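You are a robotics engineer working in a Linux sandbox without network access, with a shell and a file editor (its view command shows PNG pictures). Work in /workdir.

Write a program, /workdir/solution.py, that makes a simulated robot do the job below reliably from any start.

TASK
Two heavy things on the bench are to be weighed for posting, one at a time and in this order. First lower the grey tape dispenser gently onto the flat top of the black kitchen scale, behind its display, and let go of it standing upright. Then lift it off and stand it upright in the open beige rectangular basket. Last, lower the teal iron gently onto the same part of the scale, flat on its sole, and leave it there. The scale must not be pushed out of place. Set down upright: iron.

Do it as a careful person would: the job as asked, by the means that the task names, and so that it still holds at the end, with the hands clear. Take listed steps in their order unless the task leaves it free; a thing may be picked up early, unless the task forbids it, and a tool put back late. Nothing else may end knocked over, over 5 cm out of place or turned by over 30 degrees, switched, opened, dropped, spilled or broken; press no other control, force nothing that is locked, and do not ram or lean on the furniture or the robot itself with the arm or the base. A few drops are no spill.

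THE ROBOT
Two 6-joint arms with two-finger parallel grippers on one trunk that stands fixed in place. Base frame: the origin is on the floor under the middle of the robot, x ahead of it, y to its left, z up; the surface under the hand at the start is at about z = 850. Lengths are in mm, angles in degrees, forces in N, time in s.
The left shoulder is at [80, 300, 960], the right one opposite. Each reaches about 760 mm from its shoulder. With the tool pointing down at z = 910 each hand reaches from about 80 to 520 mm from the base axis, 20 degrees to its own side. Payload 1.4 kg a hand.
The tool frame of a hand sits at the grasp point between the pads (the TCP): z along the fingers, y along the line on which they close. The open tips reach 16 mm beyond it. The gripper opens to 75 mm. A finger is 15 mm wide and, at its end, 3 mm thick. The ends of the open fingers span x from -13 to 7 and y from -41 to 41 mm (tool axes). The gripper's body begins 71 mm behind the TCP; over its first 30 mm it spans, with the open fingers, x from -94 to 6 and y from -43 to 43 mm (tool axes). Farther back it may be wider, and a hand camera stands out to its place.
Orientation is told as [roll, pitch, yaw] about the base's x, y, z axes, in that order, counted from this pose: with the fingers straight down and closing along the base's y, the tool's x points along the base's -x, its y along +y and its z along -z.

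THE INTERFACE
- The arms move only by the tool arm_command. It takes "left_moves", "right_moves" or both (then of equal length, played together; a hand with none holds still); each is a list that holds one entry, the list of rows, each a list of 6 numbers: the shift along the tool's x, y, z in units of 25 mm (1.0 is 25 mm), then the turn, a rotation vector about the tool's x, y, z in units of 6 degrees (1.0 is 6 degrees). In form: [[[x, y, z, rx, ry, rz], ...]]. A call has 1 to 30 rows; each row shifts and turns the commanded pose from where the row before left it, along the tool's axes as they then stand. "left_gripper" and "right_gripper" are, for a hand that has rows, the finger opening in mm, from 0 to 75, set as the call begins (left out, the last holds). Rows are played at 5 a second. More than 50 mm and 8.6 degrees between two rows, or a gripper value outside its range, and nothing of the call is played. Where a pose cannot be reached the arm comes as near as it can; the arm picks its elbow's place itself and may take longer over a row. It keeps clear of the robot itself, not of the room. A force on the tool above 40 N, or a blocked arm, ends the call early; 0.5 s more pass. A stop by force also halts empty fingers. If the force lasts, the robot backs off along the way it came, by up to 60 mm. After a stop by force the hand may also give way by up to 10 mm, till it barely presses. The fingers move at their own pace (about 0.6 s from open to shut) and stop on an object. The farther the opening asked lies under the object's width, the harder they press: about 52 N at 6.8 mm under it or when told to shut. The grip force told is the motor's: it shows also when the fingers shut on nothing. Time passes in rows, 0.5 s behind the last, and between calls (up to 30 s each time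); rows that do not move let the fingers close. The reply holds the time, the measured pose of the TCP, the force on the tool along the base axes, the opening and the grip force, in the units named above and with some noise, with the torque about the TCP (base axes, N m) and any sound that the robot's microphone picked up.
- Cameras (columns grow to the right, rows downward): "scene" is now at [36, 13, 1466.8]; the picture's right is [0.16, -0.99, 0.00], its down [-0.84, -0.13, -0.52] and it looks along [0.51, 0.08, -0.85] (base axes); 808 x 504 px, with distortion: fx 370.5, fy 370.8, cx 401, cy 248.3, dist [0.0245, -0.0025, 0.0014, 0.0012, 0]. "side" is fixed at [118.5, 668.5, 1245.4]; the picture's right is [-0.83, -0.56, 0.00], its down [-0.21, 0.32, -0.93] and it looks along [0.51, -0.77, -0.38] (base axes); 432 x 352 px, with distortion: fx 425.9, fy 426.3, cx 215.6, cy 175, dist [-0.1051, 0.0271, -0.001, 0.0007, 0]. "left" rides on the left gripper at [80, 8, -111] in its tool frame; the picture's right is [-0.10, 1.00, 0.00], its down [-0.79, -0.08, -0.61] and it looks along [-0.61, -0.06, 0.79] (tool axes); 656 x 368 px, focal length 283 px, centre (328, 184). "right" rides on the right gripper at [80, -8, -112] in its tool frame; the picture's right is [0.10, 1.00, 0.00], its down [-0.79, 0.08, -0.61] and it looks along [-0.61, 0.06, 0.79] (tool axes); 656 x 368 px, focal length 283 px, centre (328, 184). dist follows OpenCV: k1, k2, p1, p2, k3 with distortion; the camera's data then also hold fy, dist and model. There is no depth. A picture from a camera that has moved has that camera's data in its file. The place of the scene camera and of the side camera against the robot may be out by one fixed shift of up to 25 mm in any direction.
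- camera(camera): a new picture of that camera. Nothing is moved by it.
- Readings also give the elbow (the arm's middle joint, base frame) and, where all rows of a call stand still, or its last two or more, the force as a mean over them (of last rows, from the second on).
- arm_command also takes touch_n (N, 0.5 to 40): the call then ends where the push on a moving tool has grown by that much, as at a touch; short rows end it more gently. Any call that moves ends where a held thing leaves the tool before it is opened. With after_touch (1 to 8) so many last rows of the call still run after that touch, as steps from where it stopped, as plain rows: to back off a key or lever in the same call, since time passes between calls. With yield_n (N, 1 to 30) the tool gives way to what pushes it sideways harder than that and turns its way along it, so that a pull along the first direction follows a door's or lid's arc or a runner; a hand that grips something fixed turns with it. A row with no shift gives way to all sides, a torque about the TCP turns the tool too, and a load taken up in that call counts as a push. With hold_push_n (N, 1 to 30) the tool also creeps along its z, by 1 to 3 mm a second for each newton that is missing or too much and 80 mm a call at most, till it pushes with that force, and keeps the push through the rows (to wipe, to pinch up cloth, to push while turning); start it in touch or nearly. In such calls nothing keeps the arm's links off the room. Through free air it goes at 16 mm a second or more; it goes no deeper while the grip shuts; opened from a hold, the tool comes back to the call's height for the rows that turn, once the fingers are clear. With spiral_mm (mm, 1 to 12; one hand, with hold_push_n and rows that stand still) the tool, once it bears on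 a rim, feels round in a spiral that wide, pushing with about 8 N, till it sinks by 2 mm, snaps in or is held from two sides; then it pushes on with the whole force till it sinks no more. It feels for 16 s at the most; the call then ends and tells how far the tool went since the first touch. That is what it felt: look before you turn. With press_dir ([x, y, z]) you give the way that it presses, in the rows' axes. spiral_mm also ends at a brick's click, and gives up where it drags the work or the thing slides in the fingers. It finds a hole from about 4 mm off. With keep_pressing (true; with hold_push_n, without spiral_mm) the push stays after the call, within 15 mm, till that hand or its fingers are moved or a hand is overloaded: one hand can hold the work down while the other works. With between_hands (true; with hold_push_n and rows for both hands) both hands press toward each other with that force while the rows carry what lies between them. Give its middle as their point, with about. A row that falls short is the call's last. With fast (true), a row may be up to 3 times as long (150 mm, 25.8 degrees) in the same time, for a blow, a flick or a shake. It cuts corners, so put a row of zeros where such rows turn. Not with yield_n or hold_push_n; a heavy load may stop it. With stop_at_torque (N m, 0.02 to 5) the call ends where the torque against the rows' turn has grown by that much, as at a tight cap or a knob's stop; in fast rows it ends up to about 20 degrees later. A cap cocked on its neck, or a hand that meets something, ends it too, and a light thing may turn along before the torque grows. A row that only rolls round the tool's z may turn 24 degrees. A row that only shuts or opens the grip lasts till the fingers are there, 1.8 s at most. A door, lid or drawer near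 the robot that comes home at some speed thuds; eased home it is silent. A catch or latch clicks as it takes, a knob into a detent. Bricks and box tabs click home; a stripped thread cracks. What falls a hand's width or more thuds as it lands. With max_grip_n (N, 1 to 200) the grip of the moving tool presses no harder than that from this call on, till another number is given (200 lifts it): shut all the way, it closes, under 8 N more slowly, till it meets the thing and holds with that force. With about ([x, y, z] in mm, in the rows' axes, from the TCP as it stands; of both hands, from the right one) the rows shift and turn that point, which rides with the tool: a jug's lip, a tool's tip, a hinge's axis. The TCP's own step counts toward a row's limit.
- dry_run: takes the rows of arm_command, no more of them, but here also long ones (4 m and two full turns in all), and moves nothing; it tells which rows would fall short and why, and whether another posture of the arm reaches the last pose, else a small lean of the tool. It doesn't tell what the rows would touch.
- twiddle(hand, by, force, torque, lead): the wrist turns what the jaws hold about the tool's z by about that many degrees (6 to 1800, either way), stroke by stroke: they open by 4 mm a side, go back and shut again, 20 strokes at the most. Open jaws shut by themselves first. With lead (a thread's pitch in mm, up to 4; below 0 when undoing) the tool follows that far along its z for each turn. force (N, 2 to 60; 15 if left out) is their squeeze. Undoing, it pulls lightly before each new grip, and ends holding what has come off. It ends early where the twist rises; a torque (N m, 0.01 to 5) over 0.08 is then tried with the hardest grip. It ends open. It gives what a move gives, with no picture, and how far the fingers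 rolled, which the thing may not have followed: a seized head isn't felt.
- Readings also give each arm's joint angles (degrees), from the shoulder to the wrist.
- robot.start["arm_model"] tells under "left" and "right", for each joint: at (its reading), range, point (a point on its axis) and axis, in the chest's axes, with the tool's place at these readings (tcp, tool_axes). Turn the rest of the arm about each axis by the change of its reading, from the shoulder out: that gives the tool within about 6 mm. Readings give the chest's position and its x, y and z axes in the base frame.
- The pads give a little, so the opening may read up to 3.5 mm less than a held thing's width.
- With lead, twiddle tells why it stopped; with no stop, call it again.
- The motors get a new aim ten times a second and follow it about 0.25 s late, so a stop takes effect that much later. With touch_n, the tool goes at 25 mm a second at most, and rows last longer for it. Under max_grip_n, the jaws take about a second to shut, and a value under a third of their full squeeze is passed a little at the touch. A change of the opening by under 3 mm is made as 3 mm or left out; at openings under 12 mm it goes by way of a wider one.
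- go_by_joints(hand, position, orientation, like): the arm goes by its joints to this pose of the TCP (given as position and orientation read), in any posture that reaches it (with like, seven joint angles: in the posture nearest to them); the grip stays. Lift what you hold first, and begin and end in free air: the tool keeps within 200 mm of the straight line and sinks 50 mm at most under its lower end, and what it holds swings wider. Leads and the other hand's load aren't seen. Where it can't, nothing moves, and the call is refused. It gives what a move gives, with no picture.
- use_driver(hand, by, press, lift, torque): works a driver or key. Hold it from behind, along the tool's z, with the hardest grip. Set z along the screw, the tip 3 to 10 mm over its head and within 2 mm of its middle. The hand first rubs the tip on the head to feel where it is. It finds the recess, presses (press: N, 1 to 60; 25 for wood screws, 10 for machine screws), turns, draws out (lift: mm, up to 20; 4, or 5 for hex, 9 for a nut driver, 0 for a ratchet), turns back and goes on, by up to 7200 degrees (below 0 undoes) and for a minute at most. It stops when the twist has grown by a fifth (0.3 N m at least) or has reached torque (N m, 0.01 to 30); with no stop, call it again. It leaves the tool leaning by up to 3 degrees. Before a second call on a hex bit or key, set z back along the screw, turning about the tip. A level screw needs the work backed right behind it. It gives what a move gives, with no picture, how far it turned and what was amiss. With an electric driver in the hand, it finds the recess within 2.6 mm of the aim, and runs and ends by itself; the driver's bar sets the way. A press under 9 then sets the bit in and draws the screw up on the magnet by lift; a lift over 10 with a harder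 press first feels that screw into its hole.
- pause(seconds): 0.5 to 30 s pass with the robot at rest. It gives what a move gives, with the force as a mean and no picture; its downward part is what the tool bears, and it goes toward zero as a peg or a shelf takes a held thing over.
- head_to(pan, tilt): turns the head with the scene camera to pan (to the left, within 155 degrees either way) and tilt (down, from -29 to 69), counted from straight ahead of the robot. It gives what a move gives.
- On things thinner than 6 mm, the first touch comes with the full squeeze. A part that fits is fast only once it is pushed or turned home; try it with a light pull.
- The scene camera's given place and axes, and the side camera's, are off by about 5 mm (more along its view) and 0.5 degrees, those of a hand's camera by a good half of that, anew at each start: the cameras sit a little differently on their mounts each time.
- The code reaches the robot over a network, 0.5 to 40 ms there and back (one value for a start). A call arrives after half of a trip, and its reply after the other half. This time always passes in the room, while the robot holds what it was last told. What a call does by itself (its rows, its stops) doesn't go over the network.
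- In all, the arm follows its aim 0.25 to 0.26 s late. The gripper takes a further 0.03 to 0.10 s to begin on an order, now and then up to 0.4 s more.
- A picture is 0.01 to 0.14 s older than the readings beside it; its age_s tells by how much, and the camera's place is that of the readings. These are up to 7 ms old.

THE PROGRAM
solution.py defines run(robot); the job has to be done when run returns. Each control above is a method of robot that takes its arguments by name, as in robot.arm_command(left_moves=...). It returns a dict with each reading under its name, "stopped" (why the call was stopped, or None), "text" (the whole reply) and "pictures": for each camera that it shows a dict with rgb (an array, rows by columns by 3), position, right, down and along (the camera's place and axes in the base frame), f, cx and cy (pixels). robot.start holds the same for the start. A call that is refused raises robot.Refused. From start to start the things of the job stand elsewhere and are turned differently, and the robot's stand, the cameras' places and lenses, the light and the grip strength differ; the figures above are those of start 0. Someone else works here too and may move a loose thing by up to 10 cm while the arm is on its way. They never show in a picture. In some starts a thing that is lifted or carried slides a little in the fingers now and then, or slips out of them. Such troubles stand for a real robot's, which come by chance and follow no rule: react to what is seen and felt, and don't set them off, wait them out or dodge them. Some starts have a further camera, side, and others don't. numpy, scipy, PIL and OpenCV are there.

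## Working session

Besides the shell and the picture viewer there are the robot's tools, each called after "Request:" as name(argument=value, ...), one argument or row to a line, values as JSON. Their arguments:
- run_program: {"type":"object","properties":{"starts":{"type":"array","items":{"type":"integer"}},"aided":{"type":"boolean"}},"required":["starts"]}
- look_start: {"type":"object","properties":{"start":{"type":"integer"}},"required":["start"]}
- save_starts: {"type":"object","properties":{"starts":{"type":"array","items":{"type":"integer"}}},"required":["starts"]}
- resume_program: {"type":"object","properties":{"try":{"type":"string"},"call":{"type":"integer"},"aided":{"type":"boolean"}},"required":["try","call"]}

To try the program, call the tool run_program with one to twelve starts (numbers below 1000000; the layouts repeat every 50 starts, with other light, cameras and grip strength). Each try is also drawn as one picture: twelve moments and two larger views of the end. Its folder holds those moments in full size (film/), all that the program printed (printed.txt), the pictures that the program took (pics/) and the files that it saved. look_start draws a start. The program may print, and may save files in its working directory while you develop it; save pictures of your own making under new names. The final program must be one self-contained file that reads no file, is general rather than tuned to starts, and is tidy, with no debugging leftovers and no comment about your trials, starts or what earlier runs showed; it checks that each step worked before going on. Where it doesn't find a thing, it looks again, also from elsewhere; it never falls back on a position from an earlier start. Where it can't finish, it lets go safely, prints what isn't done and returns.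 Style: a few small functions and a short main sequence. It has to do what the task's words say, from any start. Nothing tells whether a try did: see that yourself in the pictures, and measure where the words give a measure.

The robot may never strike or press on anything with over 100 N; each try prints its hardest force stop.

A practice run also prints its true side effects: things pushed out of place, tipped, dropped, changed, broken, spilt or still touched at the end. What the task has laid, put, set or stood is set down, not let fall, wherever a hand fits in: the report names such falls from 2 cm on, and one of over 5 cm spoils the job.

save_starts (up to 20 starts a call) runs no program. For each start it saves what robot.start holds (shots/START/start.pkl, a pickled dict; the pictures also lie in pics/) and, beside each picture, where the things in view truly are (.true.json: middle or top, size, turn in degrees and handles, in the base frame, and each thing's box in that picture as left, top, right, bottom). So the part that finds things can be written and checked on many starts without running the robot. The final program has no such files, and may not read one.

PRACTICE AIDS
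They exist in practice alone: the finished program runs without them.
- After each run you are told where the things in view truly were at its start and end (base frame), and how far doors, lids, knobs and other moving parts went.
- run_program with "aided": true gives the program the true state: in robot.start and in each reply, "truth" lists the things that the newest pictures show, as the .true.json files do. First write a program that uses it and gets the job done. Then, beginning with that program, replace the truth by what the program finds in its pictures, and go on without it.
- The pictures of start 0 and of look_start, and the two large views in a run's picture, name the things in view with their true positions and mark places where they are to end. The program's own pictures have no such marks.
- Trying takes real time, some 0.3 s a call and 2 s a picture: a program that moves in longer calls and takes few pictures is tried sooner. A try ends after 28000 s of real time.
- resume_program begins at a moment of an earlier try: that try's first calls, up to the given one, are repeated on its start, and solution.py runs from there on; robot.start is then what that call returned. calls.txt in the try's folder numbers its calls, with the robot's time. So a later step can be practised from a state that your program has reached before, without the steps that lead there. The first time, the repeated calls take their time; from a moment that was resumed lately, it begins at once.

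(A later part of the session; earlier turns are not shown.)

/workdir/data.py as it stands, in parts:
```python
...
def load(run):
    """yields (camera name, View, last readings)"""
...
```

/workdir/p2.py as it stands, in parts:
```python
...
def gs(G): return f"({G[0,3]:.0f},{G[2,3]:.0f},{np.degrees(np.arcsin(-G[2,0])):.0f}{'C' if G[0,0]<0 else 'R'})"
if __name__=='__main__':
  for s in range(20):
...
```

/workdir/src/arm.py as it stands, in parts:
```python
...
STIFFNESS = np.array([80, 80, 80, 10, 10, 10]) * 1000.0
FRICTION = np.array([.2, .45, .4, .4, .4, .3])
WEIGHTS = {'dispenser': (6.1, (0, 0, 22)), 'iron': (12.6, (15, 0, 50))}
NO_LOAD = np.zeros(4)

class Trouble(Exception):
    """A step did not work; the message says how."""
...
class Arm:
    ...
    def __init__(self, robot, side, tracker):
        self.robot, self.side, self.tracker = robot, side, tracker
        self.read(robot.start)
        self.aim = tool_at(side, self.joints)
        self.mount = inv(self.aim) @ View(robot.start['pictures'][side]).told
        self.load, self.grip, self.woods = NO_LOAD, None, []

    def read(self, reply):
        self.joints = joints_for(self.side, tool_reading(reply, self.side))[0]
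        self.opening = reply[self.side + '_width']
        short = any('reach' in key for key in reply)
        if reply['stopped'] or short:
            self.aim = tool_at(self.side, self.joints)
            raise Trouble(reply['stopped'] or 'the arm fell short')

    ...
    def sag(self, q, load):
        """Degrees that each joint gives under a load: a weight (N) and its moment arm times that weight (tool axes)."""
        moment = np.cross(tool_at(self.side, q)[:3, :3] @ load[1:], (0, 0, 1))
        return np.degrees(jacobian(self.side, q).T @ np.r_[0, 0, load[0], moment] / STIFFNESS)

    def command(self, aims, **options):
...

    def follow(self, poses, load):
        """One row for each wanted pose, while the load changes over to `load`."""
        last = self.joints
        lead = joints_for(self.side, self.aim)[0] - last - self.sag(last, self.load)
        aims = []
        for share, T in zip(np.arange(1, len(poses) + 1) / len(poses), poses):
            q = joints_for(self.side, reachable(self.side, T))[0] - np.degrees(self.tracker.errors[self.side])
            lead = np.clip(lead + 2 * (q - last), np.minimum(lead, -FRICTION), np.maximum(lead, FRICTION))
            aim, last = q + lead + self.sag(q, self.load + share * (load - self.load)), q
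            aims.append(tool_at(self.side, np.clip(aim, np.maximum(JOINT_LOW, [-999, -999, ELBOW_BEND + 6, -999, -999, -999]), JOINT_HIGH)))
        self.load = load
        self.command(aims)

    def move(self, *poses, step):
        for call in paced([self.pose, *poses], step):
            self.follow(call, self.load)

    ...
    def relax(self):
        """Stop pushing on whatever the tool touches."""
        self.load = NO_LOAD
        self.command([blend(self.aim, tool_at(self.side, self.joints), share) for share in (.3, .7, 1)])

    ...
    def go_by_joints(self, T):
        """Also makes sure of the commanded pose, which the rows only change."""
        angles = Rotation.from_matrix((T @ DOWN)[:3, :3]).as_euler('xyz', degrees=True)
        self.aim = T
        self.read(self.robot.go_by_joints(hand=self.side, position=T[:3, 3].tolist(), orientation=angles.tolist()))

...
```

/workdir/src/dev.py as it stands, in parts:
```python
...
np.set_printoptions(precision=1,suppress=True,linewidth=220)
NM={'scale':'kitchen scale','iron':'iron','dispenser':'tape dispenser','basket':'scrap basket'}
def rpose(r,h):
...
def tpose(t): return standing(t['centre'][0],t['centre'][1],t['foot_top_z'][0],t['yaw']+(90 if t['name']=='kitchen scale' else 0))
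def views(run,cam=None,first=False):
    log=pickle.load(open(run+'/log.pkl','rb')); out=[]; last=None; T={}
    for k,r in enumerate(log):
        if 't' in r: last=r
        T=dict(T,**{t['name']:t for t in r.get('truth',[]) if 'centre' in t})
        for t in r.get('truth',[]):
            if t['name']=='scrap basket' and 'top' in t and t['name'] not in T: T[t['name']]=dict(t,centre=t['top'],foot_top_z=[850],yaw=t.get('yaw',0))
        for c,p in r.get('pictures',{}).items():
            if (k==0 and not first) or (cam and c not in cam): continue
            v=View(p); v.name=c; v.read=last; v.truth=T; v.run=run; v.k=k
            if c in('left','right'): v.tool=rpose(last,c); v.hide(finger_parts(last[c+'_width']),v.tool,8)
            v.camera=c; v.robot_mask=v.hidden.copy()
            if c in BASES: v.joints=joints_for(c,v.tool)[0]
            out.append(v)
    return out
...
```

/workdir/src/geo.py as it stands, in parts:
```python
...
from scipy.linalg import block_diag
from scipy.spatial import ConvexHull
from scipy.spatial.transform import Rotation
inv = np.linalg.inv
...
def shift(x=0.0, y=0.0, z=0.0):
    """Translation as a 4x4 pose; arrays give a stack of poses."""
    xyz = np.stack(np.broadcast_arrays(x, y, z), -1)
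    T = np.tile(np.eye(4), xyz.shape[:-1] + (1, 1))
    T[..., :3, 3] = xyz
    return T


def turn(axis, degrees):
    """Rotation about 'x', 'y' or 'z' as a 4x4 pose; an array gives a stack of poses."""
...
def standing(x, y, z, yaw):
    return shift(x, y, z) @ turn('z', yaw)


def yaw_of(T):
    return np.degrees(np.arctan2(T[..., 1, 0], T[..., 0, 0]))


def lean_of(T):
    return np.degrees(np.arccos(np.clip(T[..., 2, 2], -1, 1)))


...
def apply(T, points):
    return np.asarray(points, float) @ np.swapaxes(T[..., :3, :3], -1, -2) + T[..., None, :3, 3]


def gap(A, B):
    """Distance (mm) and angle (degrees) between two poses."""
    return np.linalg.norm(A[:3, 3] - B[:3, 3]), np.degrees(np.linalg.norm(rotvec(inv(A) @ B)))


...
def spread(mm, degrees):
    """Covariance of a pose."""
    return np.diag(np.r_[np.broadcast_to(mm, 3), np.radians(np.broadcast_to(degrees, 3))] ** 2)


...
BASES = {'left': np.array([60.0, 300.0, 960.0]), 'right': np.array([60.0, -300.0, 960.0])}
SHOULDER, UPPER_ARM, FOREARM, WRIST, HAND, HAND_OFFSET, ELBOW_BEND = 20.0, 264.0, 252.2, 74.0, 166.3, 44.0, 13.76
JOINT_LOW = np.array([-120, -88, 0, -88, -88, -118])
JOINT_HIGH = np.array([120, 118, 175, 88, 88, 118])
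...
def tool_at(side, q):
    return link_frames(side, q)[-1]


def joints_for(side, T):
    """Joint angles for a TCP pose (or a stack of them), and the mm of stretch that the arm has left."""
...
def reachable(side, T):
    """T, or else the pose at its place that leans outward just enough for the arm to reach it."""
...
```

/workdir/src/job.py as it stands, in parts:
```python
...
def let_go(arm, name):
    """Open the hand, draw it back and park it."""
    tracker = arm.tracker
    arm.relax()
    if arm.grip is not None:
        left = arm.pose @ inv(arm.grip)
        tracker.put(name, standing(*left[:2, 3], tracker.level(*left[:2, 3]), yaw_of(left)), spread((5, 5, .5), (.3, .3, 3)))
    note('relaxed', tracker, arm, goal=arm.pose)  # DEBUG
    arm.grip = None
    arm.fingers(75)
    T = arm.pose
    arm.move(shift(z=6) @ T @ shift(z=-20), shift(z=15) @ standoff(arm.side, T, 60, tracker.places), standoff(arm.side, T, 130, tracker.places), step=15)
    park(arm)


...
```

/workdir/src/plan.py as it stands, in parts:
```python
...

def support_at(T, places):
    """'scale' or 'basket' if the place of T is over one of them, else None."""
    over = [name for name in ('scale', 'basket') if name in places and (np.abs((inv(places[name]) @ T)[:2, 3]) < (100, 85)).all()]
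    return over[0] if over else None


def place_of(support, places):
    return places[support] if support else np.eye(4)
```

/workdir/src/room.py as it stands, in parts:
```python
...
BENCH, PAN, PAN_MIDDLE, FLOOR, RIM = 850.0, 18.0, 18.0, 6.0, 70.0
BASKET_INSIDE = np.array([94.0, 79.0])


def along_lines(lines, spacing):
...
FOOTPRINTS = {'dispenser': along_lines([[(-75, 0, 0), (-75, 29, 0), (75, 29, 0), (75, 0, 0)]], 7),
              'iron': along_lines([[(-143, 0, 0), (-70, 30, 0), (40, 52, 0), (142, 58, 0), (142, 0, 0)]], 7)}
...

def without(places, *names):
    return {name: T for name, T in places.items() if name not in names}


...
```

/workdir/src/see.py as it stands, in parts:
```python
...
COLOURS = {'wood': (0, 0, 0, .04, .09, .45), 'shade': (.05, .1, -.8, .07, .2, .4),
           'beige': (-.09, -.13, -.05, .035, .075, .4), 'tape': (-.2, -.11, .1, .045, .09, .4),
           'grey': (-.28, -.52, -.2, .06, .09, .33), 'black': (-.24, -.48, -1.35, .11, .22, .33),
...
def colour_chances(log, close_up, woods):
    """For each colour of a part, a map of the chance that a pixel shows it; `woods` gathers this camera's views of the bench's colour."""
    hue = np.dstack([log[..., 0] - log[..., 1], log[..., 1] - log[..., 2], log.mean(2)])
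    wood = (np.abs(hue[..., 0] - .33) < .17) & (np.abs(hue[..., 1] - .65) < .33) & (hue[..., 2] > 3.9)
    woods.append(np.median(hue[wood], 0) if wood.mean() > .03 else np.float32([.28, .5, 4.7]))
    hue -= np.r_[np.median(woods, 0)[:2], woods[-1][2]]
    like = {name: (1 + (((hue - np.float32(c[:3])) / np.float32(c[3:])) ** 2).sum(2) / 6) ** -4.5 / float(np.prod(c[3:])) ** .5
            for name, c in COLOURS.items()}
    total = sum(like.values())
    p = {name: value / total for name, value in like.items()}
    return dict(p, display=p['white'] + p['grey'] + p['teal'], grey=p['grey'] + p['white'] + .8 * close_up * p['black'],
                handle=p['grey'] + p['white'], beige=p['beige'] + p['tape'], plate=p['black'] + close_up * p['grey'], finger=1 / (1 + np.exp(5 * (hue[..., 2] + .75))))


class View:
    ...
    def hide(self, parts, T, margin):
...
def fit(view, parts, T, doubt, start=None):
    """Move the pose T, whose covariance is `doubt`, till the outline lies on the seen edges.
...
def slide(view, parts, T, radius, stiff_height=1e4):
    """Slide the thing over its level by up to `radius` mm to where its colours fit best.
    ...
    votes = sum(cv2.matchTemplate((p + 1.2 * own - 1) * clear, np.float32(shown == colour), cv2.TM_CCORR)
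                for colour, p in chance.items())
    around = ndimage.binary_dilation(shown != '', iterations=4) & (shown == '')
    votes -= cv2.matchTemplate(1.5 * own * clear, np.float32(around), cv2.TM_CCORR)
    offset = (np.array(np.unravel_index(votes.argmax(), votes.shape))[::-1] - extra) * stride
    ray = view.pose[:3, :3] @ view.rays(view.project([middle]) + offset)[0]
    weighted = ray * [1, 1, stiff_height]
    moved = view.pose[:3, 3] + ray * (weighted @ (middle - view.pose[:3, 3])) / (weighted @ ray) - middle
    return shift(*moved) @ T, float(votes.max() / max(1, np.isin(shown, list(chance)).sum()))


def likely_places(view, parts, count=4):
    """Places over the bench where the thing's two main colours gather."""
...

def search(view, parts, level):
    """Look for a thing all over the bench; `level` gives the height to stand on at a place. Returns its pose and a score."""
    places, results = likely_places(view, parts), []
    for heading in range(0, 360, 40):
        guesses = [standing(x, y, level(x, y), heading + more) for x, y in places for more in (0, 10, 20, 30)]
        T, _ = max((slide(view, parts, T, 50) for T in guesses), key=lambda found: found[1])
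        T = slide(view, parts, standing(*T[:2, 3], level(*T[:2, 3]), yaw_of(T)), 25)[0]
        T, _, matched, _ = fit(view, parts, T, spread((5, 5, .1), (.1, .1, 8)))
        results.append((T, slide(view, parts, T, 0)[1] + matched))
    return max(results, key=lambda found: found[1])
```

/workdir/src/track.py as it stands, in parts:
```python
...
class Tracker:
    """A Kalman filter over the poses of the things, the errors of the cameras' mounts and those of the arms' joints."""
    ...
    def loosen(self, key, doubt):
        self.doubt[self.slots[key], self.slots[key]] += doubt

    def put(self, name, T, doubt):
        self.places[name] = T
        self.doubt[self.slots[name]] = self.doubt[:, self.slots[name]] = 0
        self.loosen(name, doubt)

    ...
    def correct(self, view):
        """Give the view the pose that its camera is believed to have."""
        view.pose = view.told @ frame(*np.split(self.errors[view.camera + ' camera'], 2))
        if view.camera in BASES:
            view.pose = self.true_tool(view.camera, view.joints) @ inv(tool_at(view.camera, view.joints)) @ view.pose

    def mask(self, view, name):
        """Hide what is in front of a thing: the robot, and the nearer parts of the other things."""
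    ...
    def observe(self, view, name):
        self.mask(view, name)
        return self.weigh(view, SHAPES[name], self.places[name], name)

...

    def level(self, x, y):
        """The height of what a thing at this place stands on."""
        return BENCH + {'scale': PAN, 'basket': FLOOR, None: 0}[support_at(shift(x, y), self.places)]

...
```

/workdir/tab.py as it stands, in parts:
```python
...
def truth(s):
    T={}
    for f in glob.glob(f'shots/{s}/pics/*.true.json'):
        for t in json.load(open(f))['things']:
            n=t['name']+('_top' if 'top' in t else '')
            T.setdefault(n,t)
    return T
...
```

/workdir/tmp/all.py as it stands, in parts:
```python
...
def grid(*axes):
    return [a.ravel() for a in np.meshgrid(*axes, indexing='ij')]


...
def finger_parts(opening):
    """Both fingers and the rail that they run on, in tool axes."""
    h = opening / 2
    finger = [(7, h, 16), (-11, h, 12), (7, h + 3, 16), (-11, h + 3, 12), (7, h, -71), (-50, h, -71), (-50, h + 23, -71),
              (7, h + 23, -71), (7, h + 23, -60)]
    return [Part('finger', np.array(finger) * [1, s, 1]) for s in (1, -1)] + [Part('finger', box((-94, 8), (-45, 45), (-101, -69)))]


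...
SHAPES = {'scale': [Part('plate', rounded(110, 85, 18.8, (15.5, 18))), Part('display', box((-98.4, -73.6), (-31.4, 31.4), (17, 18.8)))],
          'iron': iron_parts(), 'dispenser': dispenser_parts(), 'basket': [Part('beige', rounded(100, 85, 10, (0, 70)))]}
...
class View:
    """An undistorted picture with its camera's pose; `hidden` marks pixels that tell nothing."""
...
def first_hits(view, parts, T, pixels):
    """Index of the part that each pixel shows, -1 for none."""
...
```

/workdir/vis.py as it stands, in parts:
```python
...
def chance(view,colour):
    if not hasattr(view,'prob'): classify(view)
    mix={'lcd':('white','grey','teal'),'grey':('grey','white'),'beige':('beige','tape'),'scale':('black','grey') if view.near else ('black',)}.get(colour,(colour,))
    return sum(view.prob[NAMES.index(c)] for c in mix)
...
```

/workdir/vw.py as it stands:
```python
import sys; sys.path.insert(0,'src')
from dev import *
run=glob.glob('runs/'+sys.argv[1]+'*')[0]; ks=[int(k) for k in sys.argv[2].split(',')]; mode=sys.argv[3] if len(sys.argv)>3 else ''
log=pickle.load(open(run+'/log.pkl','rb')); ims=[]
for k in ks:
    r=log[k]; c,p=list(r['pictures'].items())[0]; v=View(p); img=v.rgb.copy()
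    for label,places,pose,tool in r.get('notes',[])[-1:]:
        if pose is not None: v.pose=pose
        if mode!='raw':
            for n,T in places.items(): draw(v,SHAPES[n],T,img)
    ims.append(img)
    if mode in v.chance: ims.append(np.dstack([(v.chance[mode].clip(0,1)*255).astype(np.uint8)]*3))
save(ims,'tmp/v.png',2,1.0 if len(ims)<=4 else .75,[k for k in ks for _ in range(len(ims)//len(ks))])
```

View /workdir/tmp/v.png

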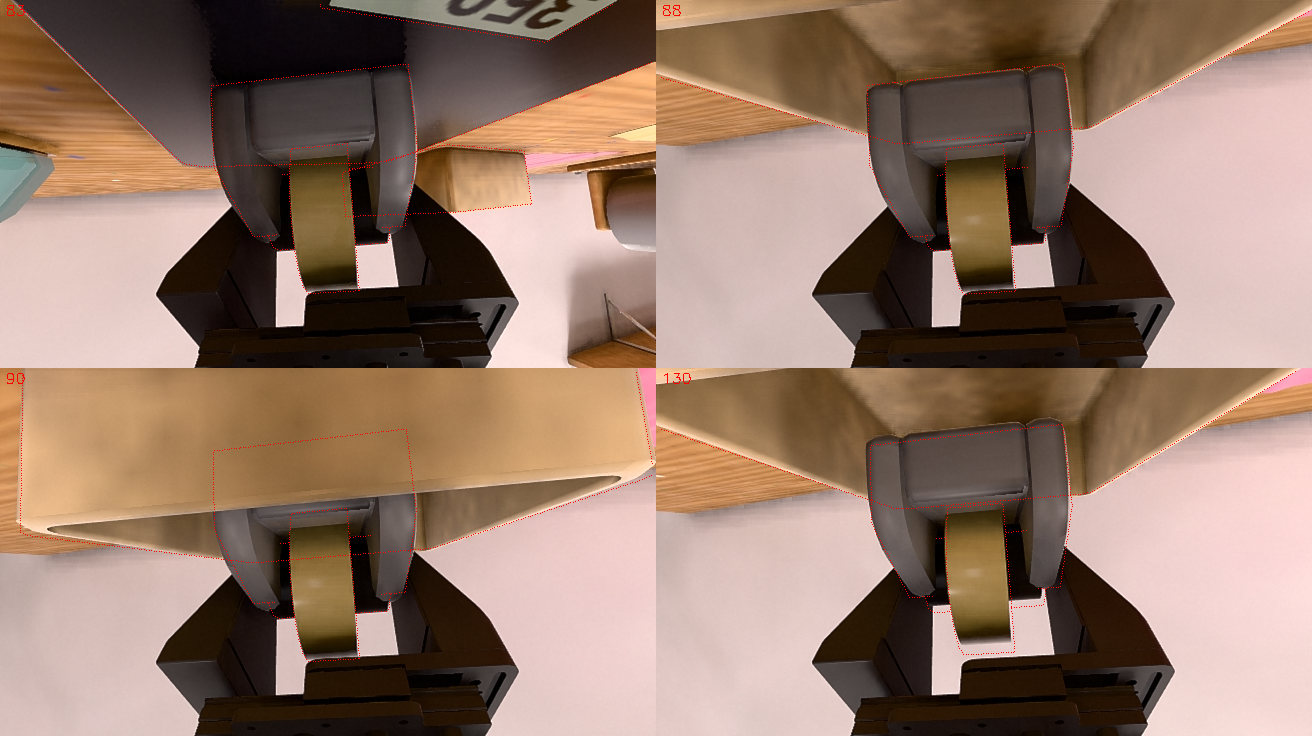

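```bash
cd /workdir && python vw.py 020_start58 84,86,98,100
```

```text
(no output)
```

View /workdir/tmp/v.png

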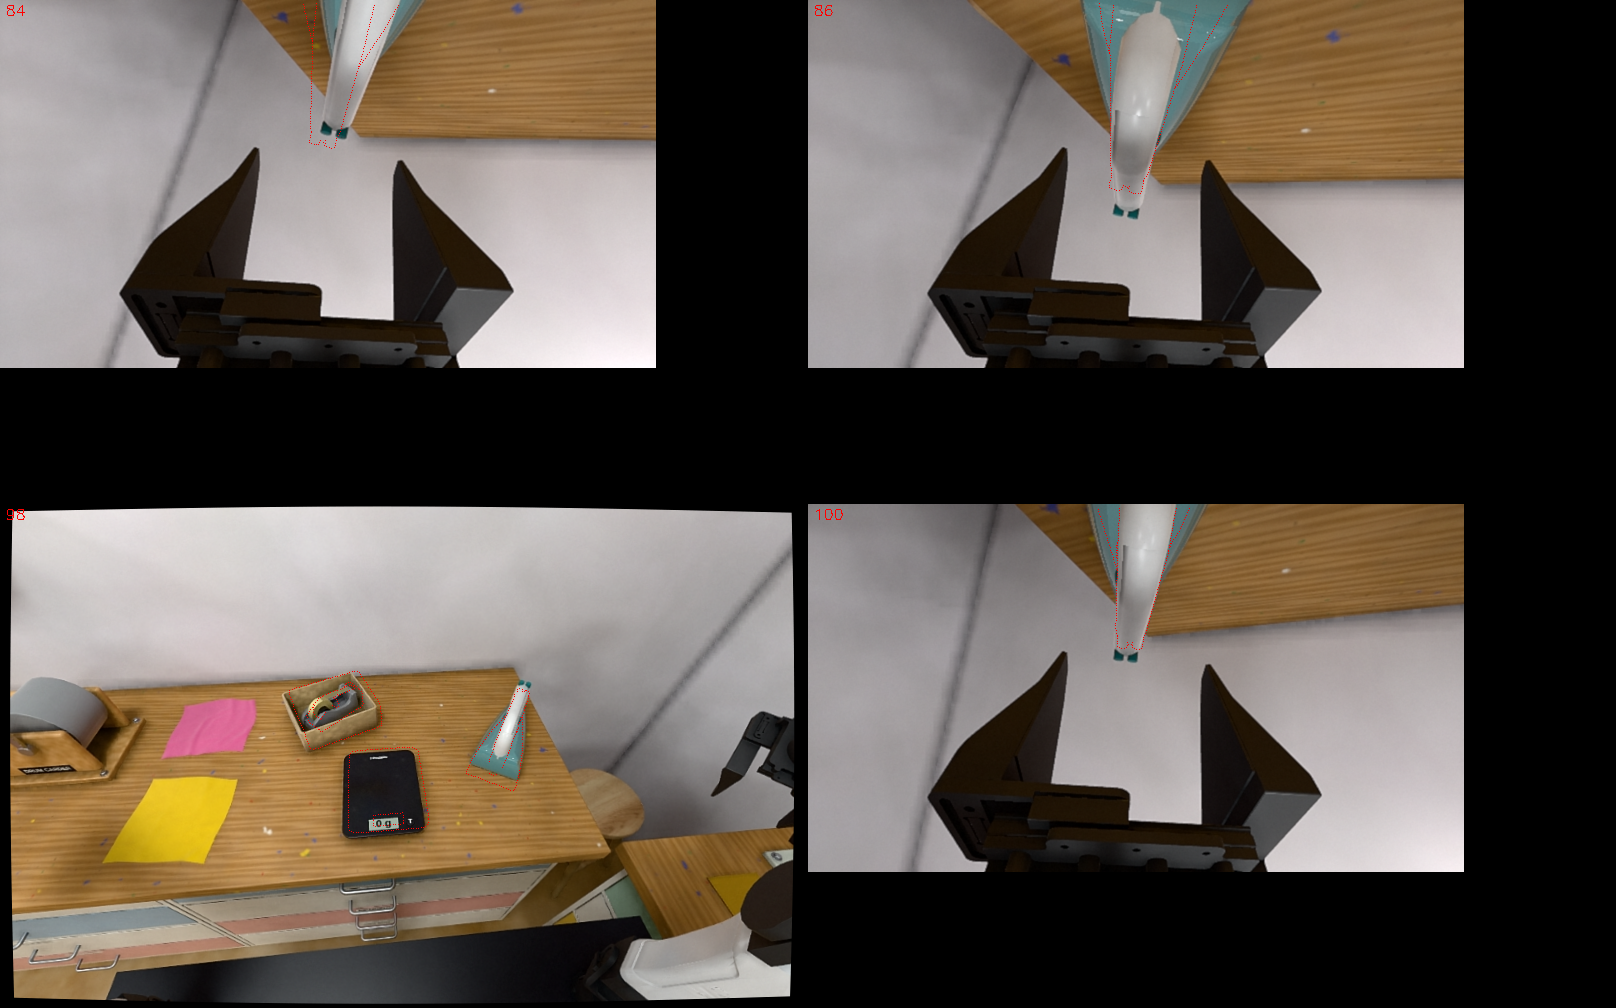

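```bash
cd /workdir && grep -h examine runs/020*/out.txt runs/01[78]*/out.txt | awk '{print $4,$5}' | sort | awk '{a[$1]=a[$1]" "substr($2,2)} END{for(k in a) print k,a[k]}'; cat > hc.py <<'EOF'
import sys; sys.path.insert(0,'src')
from dev import *
# colour statistics of each part of the dispenser in held views
for run in sorted(glob.glob('runs/01[78]*')+glob.glob('runs/020*')):
    log=pickle.load(open(run+'/log.pkl','rb')); woods=[]; n=0
    for k,r in enumerate(log):
        if k==0 or 'left' not in r.get('pictures',{}): continue
        v=View(r['pictures']['left'],woods)
        for label,places,pose,tool in r.get('notes',[]):
            if 'dispenser' in label and pose is not None and n<14:
                n+=1
                if n%4!=3 and n!=2: continue
                v.pose=pose; px=np.array(grid(np.arange(0,656,5.),np.arange(0,300,5.))).T; parts=SHAPES['dispenser']; col=np.array([p.colour for p in parts]+[''])[first_hits(v,parts,places['dispenser'],px)]
                hue=np.dstack([v.log[...,0]-v.log[...,1],v.log[...,1]-v.log[...,2],v.log.mean(2)])-np.r_[np.median(woods,0)[:2],woods[-1][2]]
                o=f'{run[5:]:12s}{k:4d} {label[:4]} ref{np.round(woods[-1],2).tolist()}'.replace('000000','')[:24]
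                for c in ('grey','tape'):
                    p=px[col==c].astype(int); h=hue[p[:,1],p[:,0]]
                    o+=f' {c} '+' '.join(f'{x:.2f}' for x in np.median(h,0))+f' p{np.median(v.chance[c][p[:,1],p[:,0]]):.2f}'
                print(o)
EOF
python hc.py
```

```text
basket  0.45 0.46 0.48 0.53 0.54 0.54 0.55 0.55 0.55 0.55 0.57 0.57 0.58 0.58 0.58 0.60 0.60 0.60 0.61 0.61 0.61 0.64 0.65 0.67 0.67 0.68 0.71 0.72 0.72 0.73 0.73 0.74 0.74 0.74 0.74 0.75
dispenser  0.04 0.07 0.08 0.08 0.15 0.18 0.35 0.39 0.42 0.43 0.44 0.45 0.45 0.46 0.47 0.47 0.47 0.48 0.49 0.50 0.51 0.51 0.51 0.52 0.52 0.53 0.54 0.54 0.55 0.55 0.56 0.56 0.57 0.57 0.57 0.57 0.59 0.59 0.59 0.59 0.59 0.61 0.61 0.62 0.64 0.64 0.65 0.65 0.68 0.72 0.76
iron  0.26 0.31 0.37 0.42 0.56 0.56 0.57 0.57 0.57 0.59 0.60 0.61 0.62 0.62 0.64 0.67
017_start10   10 exam re grey -0.23 -0.51 -0.71 p0.91 tape -0.16 0.05 -0.19 p0.54
017_start10   14 held re grey -0.21 -0.50 -0.44 p0.96 tape -0.15 0.20 -0.15 p0.08
017_start10   43 exam re grey -0.28 -0.52 -0.40 p0.96 tape -0.21 -0.12 0.22 p0.94
017_start10   67 exam re grey -0.27 -0.54 -0.33 p0.97 tape -0.21 -0.15 0.20 p0.95
018_start8    12 exam re grey -0.25 -0.47 -0.12 p0.97 tape -0.17 -0.06 0.15 p0.87
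018_start8    17 held re grey -0.24 -0.46 -0.08 p0.97 tape -0.17 -0.05 0.21 p0.79
018_start8    34 exam re grey -0.28 -0.50 0.01 p0.98 tape -0.20 -0.15 0.30 p0.92
018_start8    44 held re grey -0.19 -0.44 0.01 p0.93 tape -0.09 0.16 0.05 p0.02
020_start0    13 exam re grey -0.23 -0.48 -0.18 p0.97 tape -0.16 -0.04 0.20 p0.76
020_start0    18 held re grey -0.22 -0.48 0.07 p0.97 tape -0.15 -0.01 0.37 p0.57
020_start0    43 exam re grey -0.26 -0.46 -0.39 p0.97 tape -0.14 0.06 -0.24 p0.20
020_start0    69 held re grey -0.26 -0.46 -0.29 p0.97 tape -0.13 0.17 -0.29 p0.05
020_start3    13 exam re grey -0.28 -0.51 -0.14 p0.97 tape -0.21 -0.11 0.20 p0.98
020_start3    17 held re grey -0.28 -0.47 -0.16 p0.97 tape -0.20 -0.06 0.14 p0.98
020_start3    27 held re grey -0.25 -0.45 -0.11 p0.97 tape -0.19 -0.05 0.19 p0.97
020_start3    54 held re grey -0.27 -0.47 -0.06 p0.97 tape -0.20 -0.06 0.17 p0.98
020_start58   12 exam re grey -0.26 -0.49 -0.17 p0.97 tape -0.18 -0.07 0.12 p0.88
020_start58   15 held re grey -0.25 -0.49 -0.11 p0.97 tape -0.17 -0.06 0.16 p0.82
020_start58   37 held re grey -0.26 -0.50 -0.12 p0.97 tape -0.18 -0.08 0.13 p0.89
020_start58   61 held re grey -0.27 -0.51 -0.19 p0.98 tape -0.15 0.04 -0.16 p0.36
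```

```bash
cd /workdir && python - <<'EOF'
def sub(p,a,b,n=1):
    s=open(p).read(); assert s.count(a)>=1,(p,a); open(p,'w').write(s.replace(a,b))
sub('src/geo.py',"from scipy.spatial import ConvexHull","from scipy.optimize import linprog\nfrom scipy.spatial import ConvexHull")
# ---- resting poses
sub('src/room.py','''def without(places''','''def support_at(T, places):
    """'scale' or 'basket' if the place of T is over one of them, else None."""
    over = [name for name in ('scale', 'basket') if name in places and (np.abs((inv(places[name]) @ T)[:2, 3]) < (100, 85)).all()]
    return over[0] if over else None


def place_of(support, places):
    return places[support] if support else np.eye(4)


def ground(name, T, places):
    """The height over the bench of what lies under each point of a thing's footprint."""
    heights = np.zeros(len(FOOTPRINTS[name]))
    for support, half, height in (('scale', (110, 85), PAN), ('basket', (101, 86), RIM), ('basket', BASKET_INSIDE - 1, FLOOR)):
        if support in places:
            heights[(np.abs(apply(inv(places[support]) @ T, FOOTPRINTS[name])[:, :2]) < half).all(1)] = height
    return heights


def resting(name, T, places):
    """The pose that a thing takes at the place of T: level, or leaning if it is partly on the scale or on the basket's rim."""
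    T = standing(T[0, 3], T[1, 3], BENCH, yaw_of(T))
    if name not in FOOTPRINTS:
        return T
    heights = ground(name, T, places)
    if np.ptp(heights) == 0:
        return T @ shift(z=heights[0])
    points = np.c_[np.ones(len(heights)), FOOTPRINTS[name][:, :2]]
    z, pitch, roll = linprog((1, WEIGHTS[name][1][0], 0), -points, -heights, bounds=(None, None)).x
    return T @ shift(z=z) @ turn('y', -np.degrees(np.arctan(pitch))) @ turn('x', np.degrees(np.arctan(roll)))


def without(places''')
sub('src/room.py',"BASKET_INSIDE = np.array([94.0, 79.0])\n","BASKET_INSIDE = np.array([94.0, 79.0])\nWEIGHTS = {'dispenser': (6.1, (0, 0, 22)), 'iron': (12.6, (15, 0, 50))}\n")
sub('src/arm.py',"WEIGHTS = {'dispenser': (6.1, (0, 0, 22)), 'iron': (12.6, (15, 0, 50))}\n","")
s=open('src/plan.py').read(); open('src/plan.py','w').write(s[:s.index('\n\ndef support_at')])
# ---- colours and scores
sub('src/see.py',"'beige': (-.09, -.13, -.05, .035, .075, .4), 'tape': (-.2, -.11, .1, .045, .09, .4),","'beige': (-.09, -.13, -.05, .035, .075, .4), 'tape': (-.2, -.11, .1, .045, .09, .4), 'olive': (-.15, .12, -.15, .04, .11, .4),")
sub('src/see.py',"beige=p['beige'] + p['tape'],","beige=p['beige'] + p['tape'], tape=p['tape'] + p['olive'],")
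sub('src/see.py','''    return shift(*moved) @ T, float(votes.max() / max(1, np.isin(shown, list(chance)).sum()))''','''    area = np.float32(np.isin(shown, list(chance)))
    seen = cv2.matchTemplate(np.float32(clear), area, cv2.TM_CCORR).ravel()[votes.argmax()]
    return shift(*moved) @ T, float(votes.max() / max(1, seen, area.sum() / 2))''')
s=open('src/see.py').read()
s=s[:s.index('def search(')]+'''def rate(view, parts, T, doubt):
    """Fit a thing near T; returns the pose, and a score from its outline and its colours."""
    T, _, matched, count = fit(view, parts, T, doubt)
    return T, (slide(view, parts, T, 0)[1] + matched) * min(1, count / 60)


def rest_doubt(T):
    """Covariance of a pose at rest that is only roughly known."""
    return spread((5, 5, 3), (3, 3, 8)) if lean_of(T) > 2 else spread((5, 5, .1), (.1, .1, 8))


def search(view, name, places):
    """Look for a thing all over the bench; returns the pose that fits best."""
    parts, results = SHAPES[name], []
    spots = likely_places(view, parts)
    for heading in range(0, 360, 40):
        guesses = [standing(x, y, BENCH + 6, heading + more) for x, y in spots for more in (0, 10, 20, 30)]
        T, _ = max((slide(view, parts, T, 50) for T in guesses), key=lambda found: found[1])
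        T = slide(view, parts, resting(name, T, places), 25)[0]
        results.append(rate(view, parts, T, rest_doubt(T)))
    return max(results, key=lambda found: found[1])[0]
'''
open('src/see.py','w').write(s)
s=open('src/track.py').read()
s=s[:s.index('    def level(')]+'''    def rivals(self, name, T):
        """Poses that are easily mistaken for T: further along the thing's length, or on and off an edge that is near."""
        along = [resting(name, T @ shift(x), self.places) for x in (-90, -60, -30, 30, 60, 90)]
        around = [resting(name, T @ turn('z', a) @ shift(10) @ turn('z', -a), self.places) for a in range(0, 360, 45)]
        return along + [S for S in around if gap(S, T)[1] > 5]

    def review(self, view, name, guesses, unsure):
        """Change over to one of the guesses if it fits clearly better than the believed pose. Returns the score and whether it did."""
        self.mask(view, name)
        rated = [rate(view, SHAPES[name], T, rest_doubt(T) + unsure) for T in [self.places[name], *guesses]]
        (held, least), (T, score) = rated[0], max(rated, key=lambda found: found[1])
        changed = score > least + .12 and max(np.array(gap(T, held)) / (10, 5)) > 1
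        self.reviewed = (name, round(least, 2), round(score, 2), changed, np.round(gap(T, held)))  # DEBUG
        if changed:
            self.put(name, T, 9 * rest_doubt(T))
        return score, changed

    def find(self, view, name):
        """Look for a thing in a scene picture, near its last place and everywhere else; returns whether it was found."""
        known = name in self.places
        if known:
            self.loosen(name, spread((4, 4, 0), (0, 0, 3)))
            if name not in FOOTPRINTS and (self.observe(view, name) or 0) > .33:
                return True
        self.correct(view)
        view.hidden = view.robot_mask.copy()
        T, before = search(view, name, self.places), dict(self.places)
        if not known:
            self.put(name, T, 36 * rest_doubt(T))
        guesses = [T, *self.rivals(name, T), *self.rivals(name, self.places[name])] if name in FOOTPRINTS else [T]
        if self.review(view, name, guesses, spread((3, 3, .5), 0))[0] < .6:
            self.places.clear()
            self.places.update(before)
            return False
        self.observe(view, name)
        self.loosen(name, spread((9, 9, 0), (0, 0, 4)) * (name == 'basket'))
        return True
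'''
open('src/track.py','w').write(s)
# ---- arm: friction, relief, stops
s=open('src/arm.py').read()
a=s.index("    def follow("); b=s.index("    def move(")
s=s[:a]+'''    def follow(self, poses, load):
        """One row for each wanted pose, while the load changes over to `load`; a last row eases the joints off their friction."""
        last = self.joints
        lead = joints_for(self.side, self.aim)[0] + self.slack - last - self.sag(last, self.load)
        aims = []
        for share, T in zip(np.arange(1, len(poses) + 1) / len(poses), poses):
            q = joints_for(self.side, reachable(self.side, T))[0] - np.degrees(self.tracker.errors[self.side])
            friction = FRICTION + FRICTION_PER_MM * np.hypot(*(T[:2, 3] - BASES[self.side][:2]))
            lead = np.clip(lead + 3 * (q - last), np.minimum(lead, -friction), np.maximum(lead, friction))
            aims.append(q + lead + self.sag(q, self.load + share * (load - self.load)))
            last = q
        self.load, self.slack = load, .8 * np.clip(lead, -1.4 * friction, 1.4 * friction)
        self.command([tool_at(self.side, np.clip(aim, AIM_LOW, JOINT_HIGH)) for aim in aims + [aims[-1] - self.slack]])

'''+s[b:]
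s=s.replace("FRICTION = np.array([.2, .45, .4, .4, .4, .3])","FRICTION, FRICTION_PER_MM = np.array([.2, .1, .25, .38, .35, .3]), np.array([0, .0015, .0004, 0, 0, 0])\nAIM_LOW = np.maximum(JOINT_LOW, [-999, -999, ELBOW_BEND + 6, -999, -999, -999])")
s=s.replace("self.load, self.grip, self.woods = NO_LOAD, None, []","self.load, self.slack, self.grip, self.woods = NO_LOAD, 0, None, []")
s=s.replace('''        short = any('reach' in key for key in reply)
        if reply['stopped'] or short:
            self.aim = tool_at(self.side, self.joints)
            raise Trouble(reply['stopped'] or 'the arm fell short')''','''        if reply['stopped']:
            self.load, self.slack = self.load * (self.holding and 'left the tool' not in reply['stopped']), 0
            self.aim = tool_at(self.side, self.joints + self.sag(self.joints, self.load))
            raise Trouble(reply['stopped'])''')
s=s.replace('''        self.load = NO_LOAD
        self.command([blend''','''        self.load, self.slack = NO_LOAD, 0
        self.command([blend''')
s=s.replace("        self.aim = T\n","        self.aim, self.slack = T, 0\n")
open('src/arm.py','w').write(s)
sub('src/job.py','''        tracker.put(name, standing(*left[:2, 3], tracker.level(*left[:2, 3]), yaw_of(left)), spread((5, 5, .5), (.3, .3, 3)))''','''        left = resting(name, left, tracker.places)
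        tracker.put(name, left, rest_doubt(left))''')
EOF
cat > t3.py <<'EOF'
# replay of the scene surveys and hand looks from the logs, with the believed pose right or displaced
import sys,time; sys.path.insert(0,'src')
from dev import *
from multiprocessing import Pool
def job(run):
    rng=np.random.default_rng(1); log=pickle.load(open(run+'/log.pkl','rb')); woods={'left':[],'right':[]}; truth={}; out=[]; last=None
    for k,r in enumerate(log):
        truth.update({t['name']:t for t in r.get('truth',[]) if 'centre' in t})
        if 't' in r: last=r
        if k==0 or not r.get('pictures'): continue
        c,p=list(r['pictures'].items())[0]
        v=View(p,woods.get(c)); v.camera=c
        for label,places,pose,tool in r.get('notes',[])[:1]:
            if not label.startswith('examine') or 'basket' in label: continue
            name=label.split()[1]; v.told=v.pose=pose; v.joints=joints_for(c,tool)[0]; v.hide(finger_parts(75),tool,8); v.robot_mask=v.hidden.copy()
            err=np.linalg.norm((places[name]-tpose(truth[NM[name]]))[:2,3]); o=f'{run[5:]:12s}{k:4d} {name[:4]} err{err:3.0f} t{truth[NM[name]]["tilt"]:2.0f}'
            for d in ((0,0),(45,0),(-50,0),(75,5),(-85,-5),(0,50)):
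                t=Tracker(); t.doubt*=.1
                for n,T in places.items(): t.put(n,T,spread(1,.3))
                t.places[name]=places[name]@shift(*d); s,ch=t.review(v,name,t.rivals(name,t.places[name]),spread(2,1)); m=t.observe(v,name)
                o+=f' |{t.reviewed[1]:5.2f} {s:4.2f} '+('C' if ch else 'x' if not m else '.')
            out.append(o)
    return out
if __name__=='__main__':
    with Pool(8) as P:
        for out in P.map(job,[r for a in sys.argv[1:] for r in sorted(glob.glob('runs/'+a+'*'))]): print('\n'.join(out))
EOF
nproc; time python t3.py 018 020 | awk 'NR%2==0 || /iron/' | cut -c1-130
```

```text
2
018_start8    12 disp err 12 t 0 | 1.42 1.42 . | 0.34 1.43 C | 0.26 1.44 C | 0.25 1.44 C | 0.06 1.41 C |-0.78 -0.48 C
018_start8    34 disp err 10 t 0 | 1.03 1.03 . | 0.34 0.99 C | 0.55 0.98 C | 0.16 0.98 C | 0.34 0.99 C |-0.03 -0.03 x
018_start8    52 disp err 15 t 0 | 0.13 0.40 C | 0.07 0.25 C | 0.13 0.21 x |-0.03 0.35 C | 0.07 0.14 x |-0.08 0.55 C
018_start8    65 iron err 12 t 0 | 0.21 0.27 . | 0.05 0.22 C | 0.00 0.26 C |-0.21 0.22 C |-0.35 0.30 C |-0.46 -0.16 C
018_start8    67 iron err 12 t 0 | 0.80 0.80 . |-0.17 0.69 C | 0.15 0.69 C |-1.18 0.70 C |-0.24 0.72 C |-0.60 -0.23 C
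018_start8    82 iron err 14 t 0 | 0.58 0.58 . | 0.06 0.44 C | 0.11 0.50 C |-0.64 0.46 C |-0.11 0.54 C |-0.01 -0.01 x
020_start0    11 disp err  7 t 0 | 1.27 1.27 . | 0.20 1.26 C | 0.41 1.27 C |-0.06 1.27 C | 0.20 1.27 C |-0.70 -0.67 x
020_start0    41 disp err 11 t 0 | 1.03 1.03 . | 0.43 1.00 C | 0.44 0.98 C | 0.19 1.01 C | 0.25 0.97 C |-0.14 0.11 C
020_start0    63 disp err 16 t 0 | 1.05 1.05 . | 0.47 1.01 C | 0.46 0.97 C | 0.18 1.00 C | 0.27 1.01 C |-0.13 0.11 C
020_start0   105 disp err 14 t 0 | 1.04 1.04 . | 0.40 1.05 C | 0.45 1.01 C | 0.12 1.03 C | 0.24 1.00 C |-0.13 0.08 C
020_start0   134 iron err 13 t 0 | 1.64 1.64 . | 1.05 1.66 C | 0.70 1.65 C | 0.77 1.63 C | 0.05 1.66 C |-0.16 0.49 C
020_start0   136 iron err 11 t 0 | 1.68 1.68 . | 0.99 1.68 C | 0.86 1.68 C | 0.66 1.66 C | 0.24 1.69 C |-0.26 0.48 C
020_start0   159 iron err 10 t 0 | 1.44 1.44 . | 0.91 1.46 C | 0.39 1.45 C | 0.71 1.45 C | 0.01 1.45 C |-0.71 0.35 C
020_start0   161 iron err 10 t 0 | 1.53 1.53 . | 1.03 1.53 C | 0.64 1.53 C | 0.69 1.53 C | 0.26 1.54 C |-0.22 0.88 C
020_start0   179 iron err  8 t 0 | 1.26 1.26 . | 0.44 1.22 C | 0.45 1.26 C | 0.52 1.23 C | 0.29 1.26 C |-0.57 -0.45 C
020_start0   181 iron err  9 t 0 | 1.54 1.54 . | 0.91 1.53 C | 0.77 1.54 C | 0.76 1.54 C | 0.46 1.53 C |-0.47 -0.20 C
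020_start3    11 disp err  8 t 0 | 1.65 1.65 . | 0.63 1.66 C | 0.95 1.62 C | 0.21 1.66 C | 0.51 1.62 C |-0.80 -0.40 C
020_start3    44 disp err  5 t 7 | 1.45 1.59 C | 0.55 1.56 C | 1.11 1.58 C | 0.25 1.56 C | 0.52 1.59 C |-0.72 -0.36 C
020_start3    76 disp err  7 t 0 | 0.93 0.93 . | 0.48 0.93 C | 0.03 0.93 C | 0.30 0.93 C |-0.02 0.93 C |-0.42 -0.42 x
020_start3   118 disp err  6 t 0 | 0.82 0.82 . | 0.46 0.69 C | 0.34 0.81 C | 0.46 0.69 C | 0.13 0.81 C |-0.18 -0.11 x
020_start3   159 disp err  6 t 0 | 0.83 0.83 . | 0.45 0.75 C | 0.26 0.68 C | 0.38 0.74 C | 0.28 0.67 C |-0.44 -0.37 x
020_start3   199 disp err  6 t 0 | 1.00 1.00 . | 0.32 0.96 C | 0.16 0.96 C | 0.28 0.96 C | 0.13 0.92 C |-0.56 -0.56 x
020_start3   240 disp err  6 t 0 | 0.94 0.94 . | 0.52 0.89 C | 0.24 0.84 C | 0.27 0.89 C | 0.14 0.82 C |-0.70 -0.65 x
020_start3   264 disp err 13 t25 | 0.40 1.05 C | 0.17 0.97 C | 0.45 0.95 C |-0.03 1.01 C | 0.27 0.95 C |-0.10 -0.10 x
020_start3   292 disp err 11 t25 | 0.46 0.93 C | 0.24 0.79 C | 0.57 0.68 x | 0.03 0.80 C | 0.19 0.19 x |-0.16 -0.13 x
020_start3   320 disp err 12 t25 | 0.38 1.04 C | 0.14 0.82 C | 0.45 0.93 C | 0.01 1.00 C | 0.23 0.95 C |-0.10 -0.10 x
020_start58   12 disp err 10 t 0 | 1.46 1.46 . | 0.34 1.46 C | 0.21 1.46 C | 0.19 1.47 C | 0.11 1.46 C |-0.75 -0.45 C
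020_start58   29 disp err 14 t 0 | 1.52 1.52 . | 0.40 1.52 C | 0.28 1.52 C | 0.30 1.51 C | 0.10 1.52 C |-0.77 -0.51 C
020_start58   58 disp err 13 t 0 | 1.23 1.23 . | 0.25 1.24 C | 0.20 1.24 C | 0.09 1.24 C | 0.14 1.24 C | 0.03 0.03 x
020_start58   84 iron err 13 t 0 | 0.17 0.29 x | 0.09 0.23 C |-0.02 0.24 C |-0.18 0.22 C |-0.40 0.23 C |-0.45 -0.14 C
020_start58   86 iron err 72 t 0 |-0.26 1.06 C |-1.30 0.53 C | 0.65 1.04 C |-2.73 -0.03 C | 1.09 1.09 . | 0.02 0.02 x
020_start58  100 iron err 26 t 0 | 0.32 0.58 C |-0.45 0.49 C | 0.50 0.50 . |-1.18 0.45 C | 0.23 0.52 C |-0.02 -0.02 x
020_start58  102 iron err 23 t 0 | 0.25 0.44 C |-0.77 0.47 C | 0.28 0.53 C |-1.21 0.47 C |-0.17 0.52 C |-0.07 -0.07 x
real	3m22.626s
user	5m58.661s
sys	0m1.417s
```

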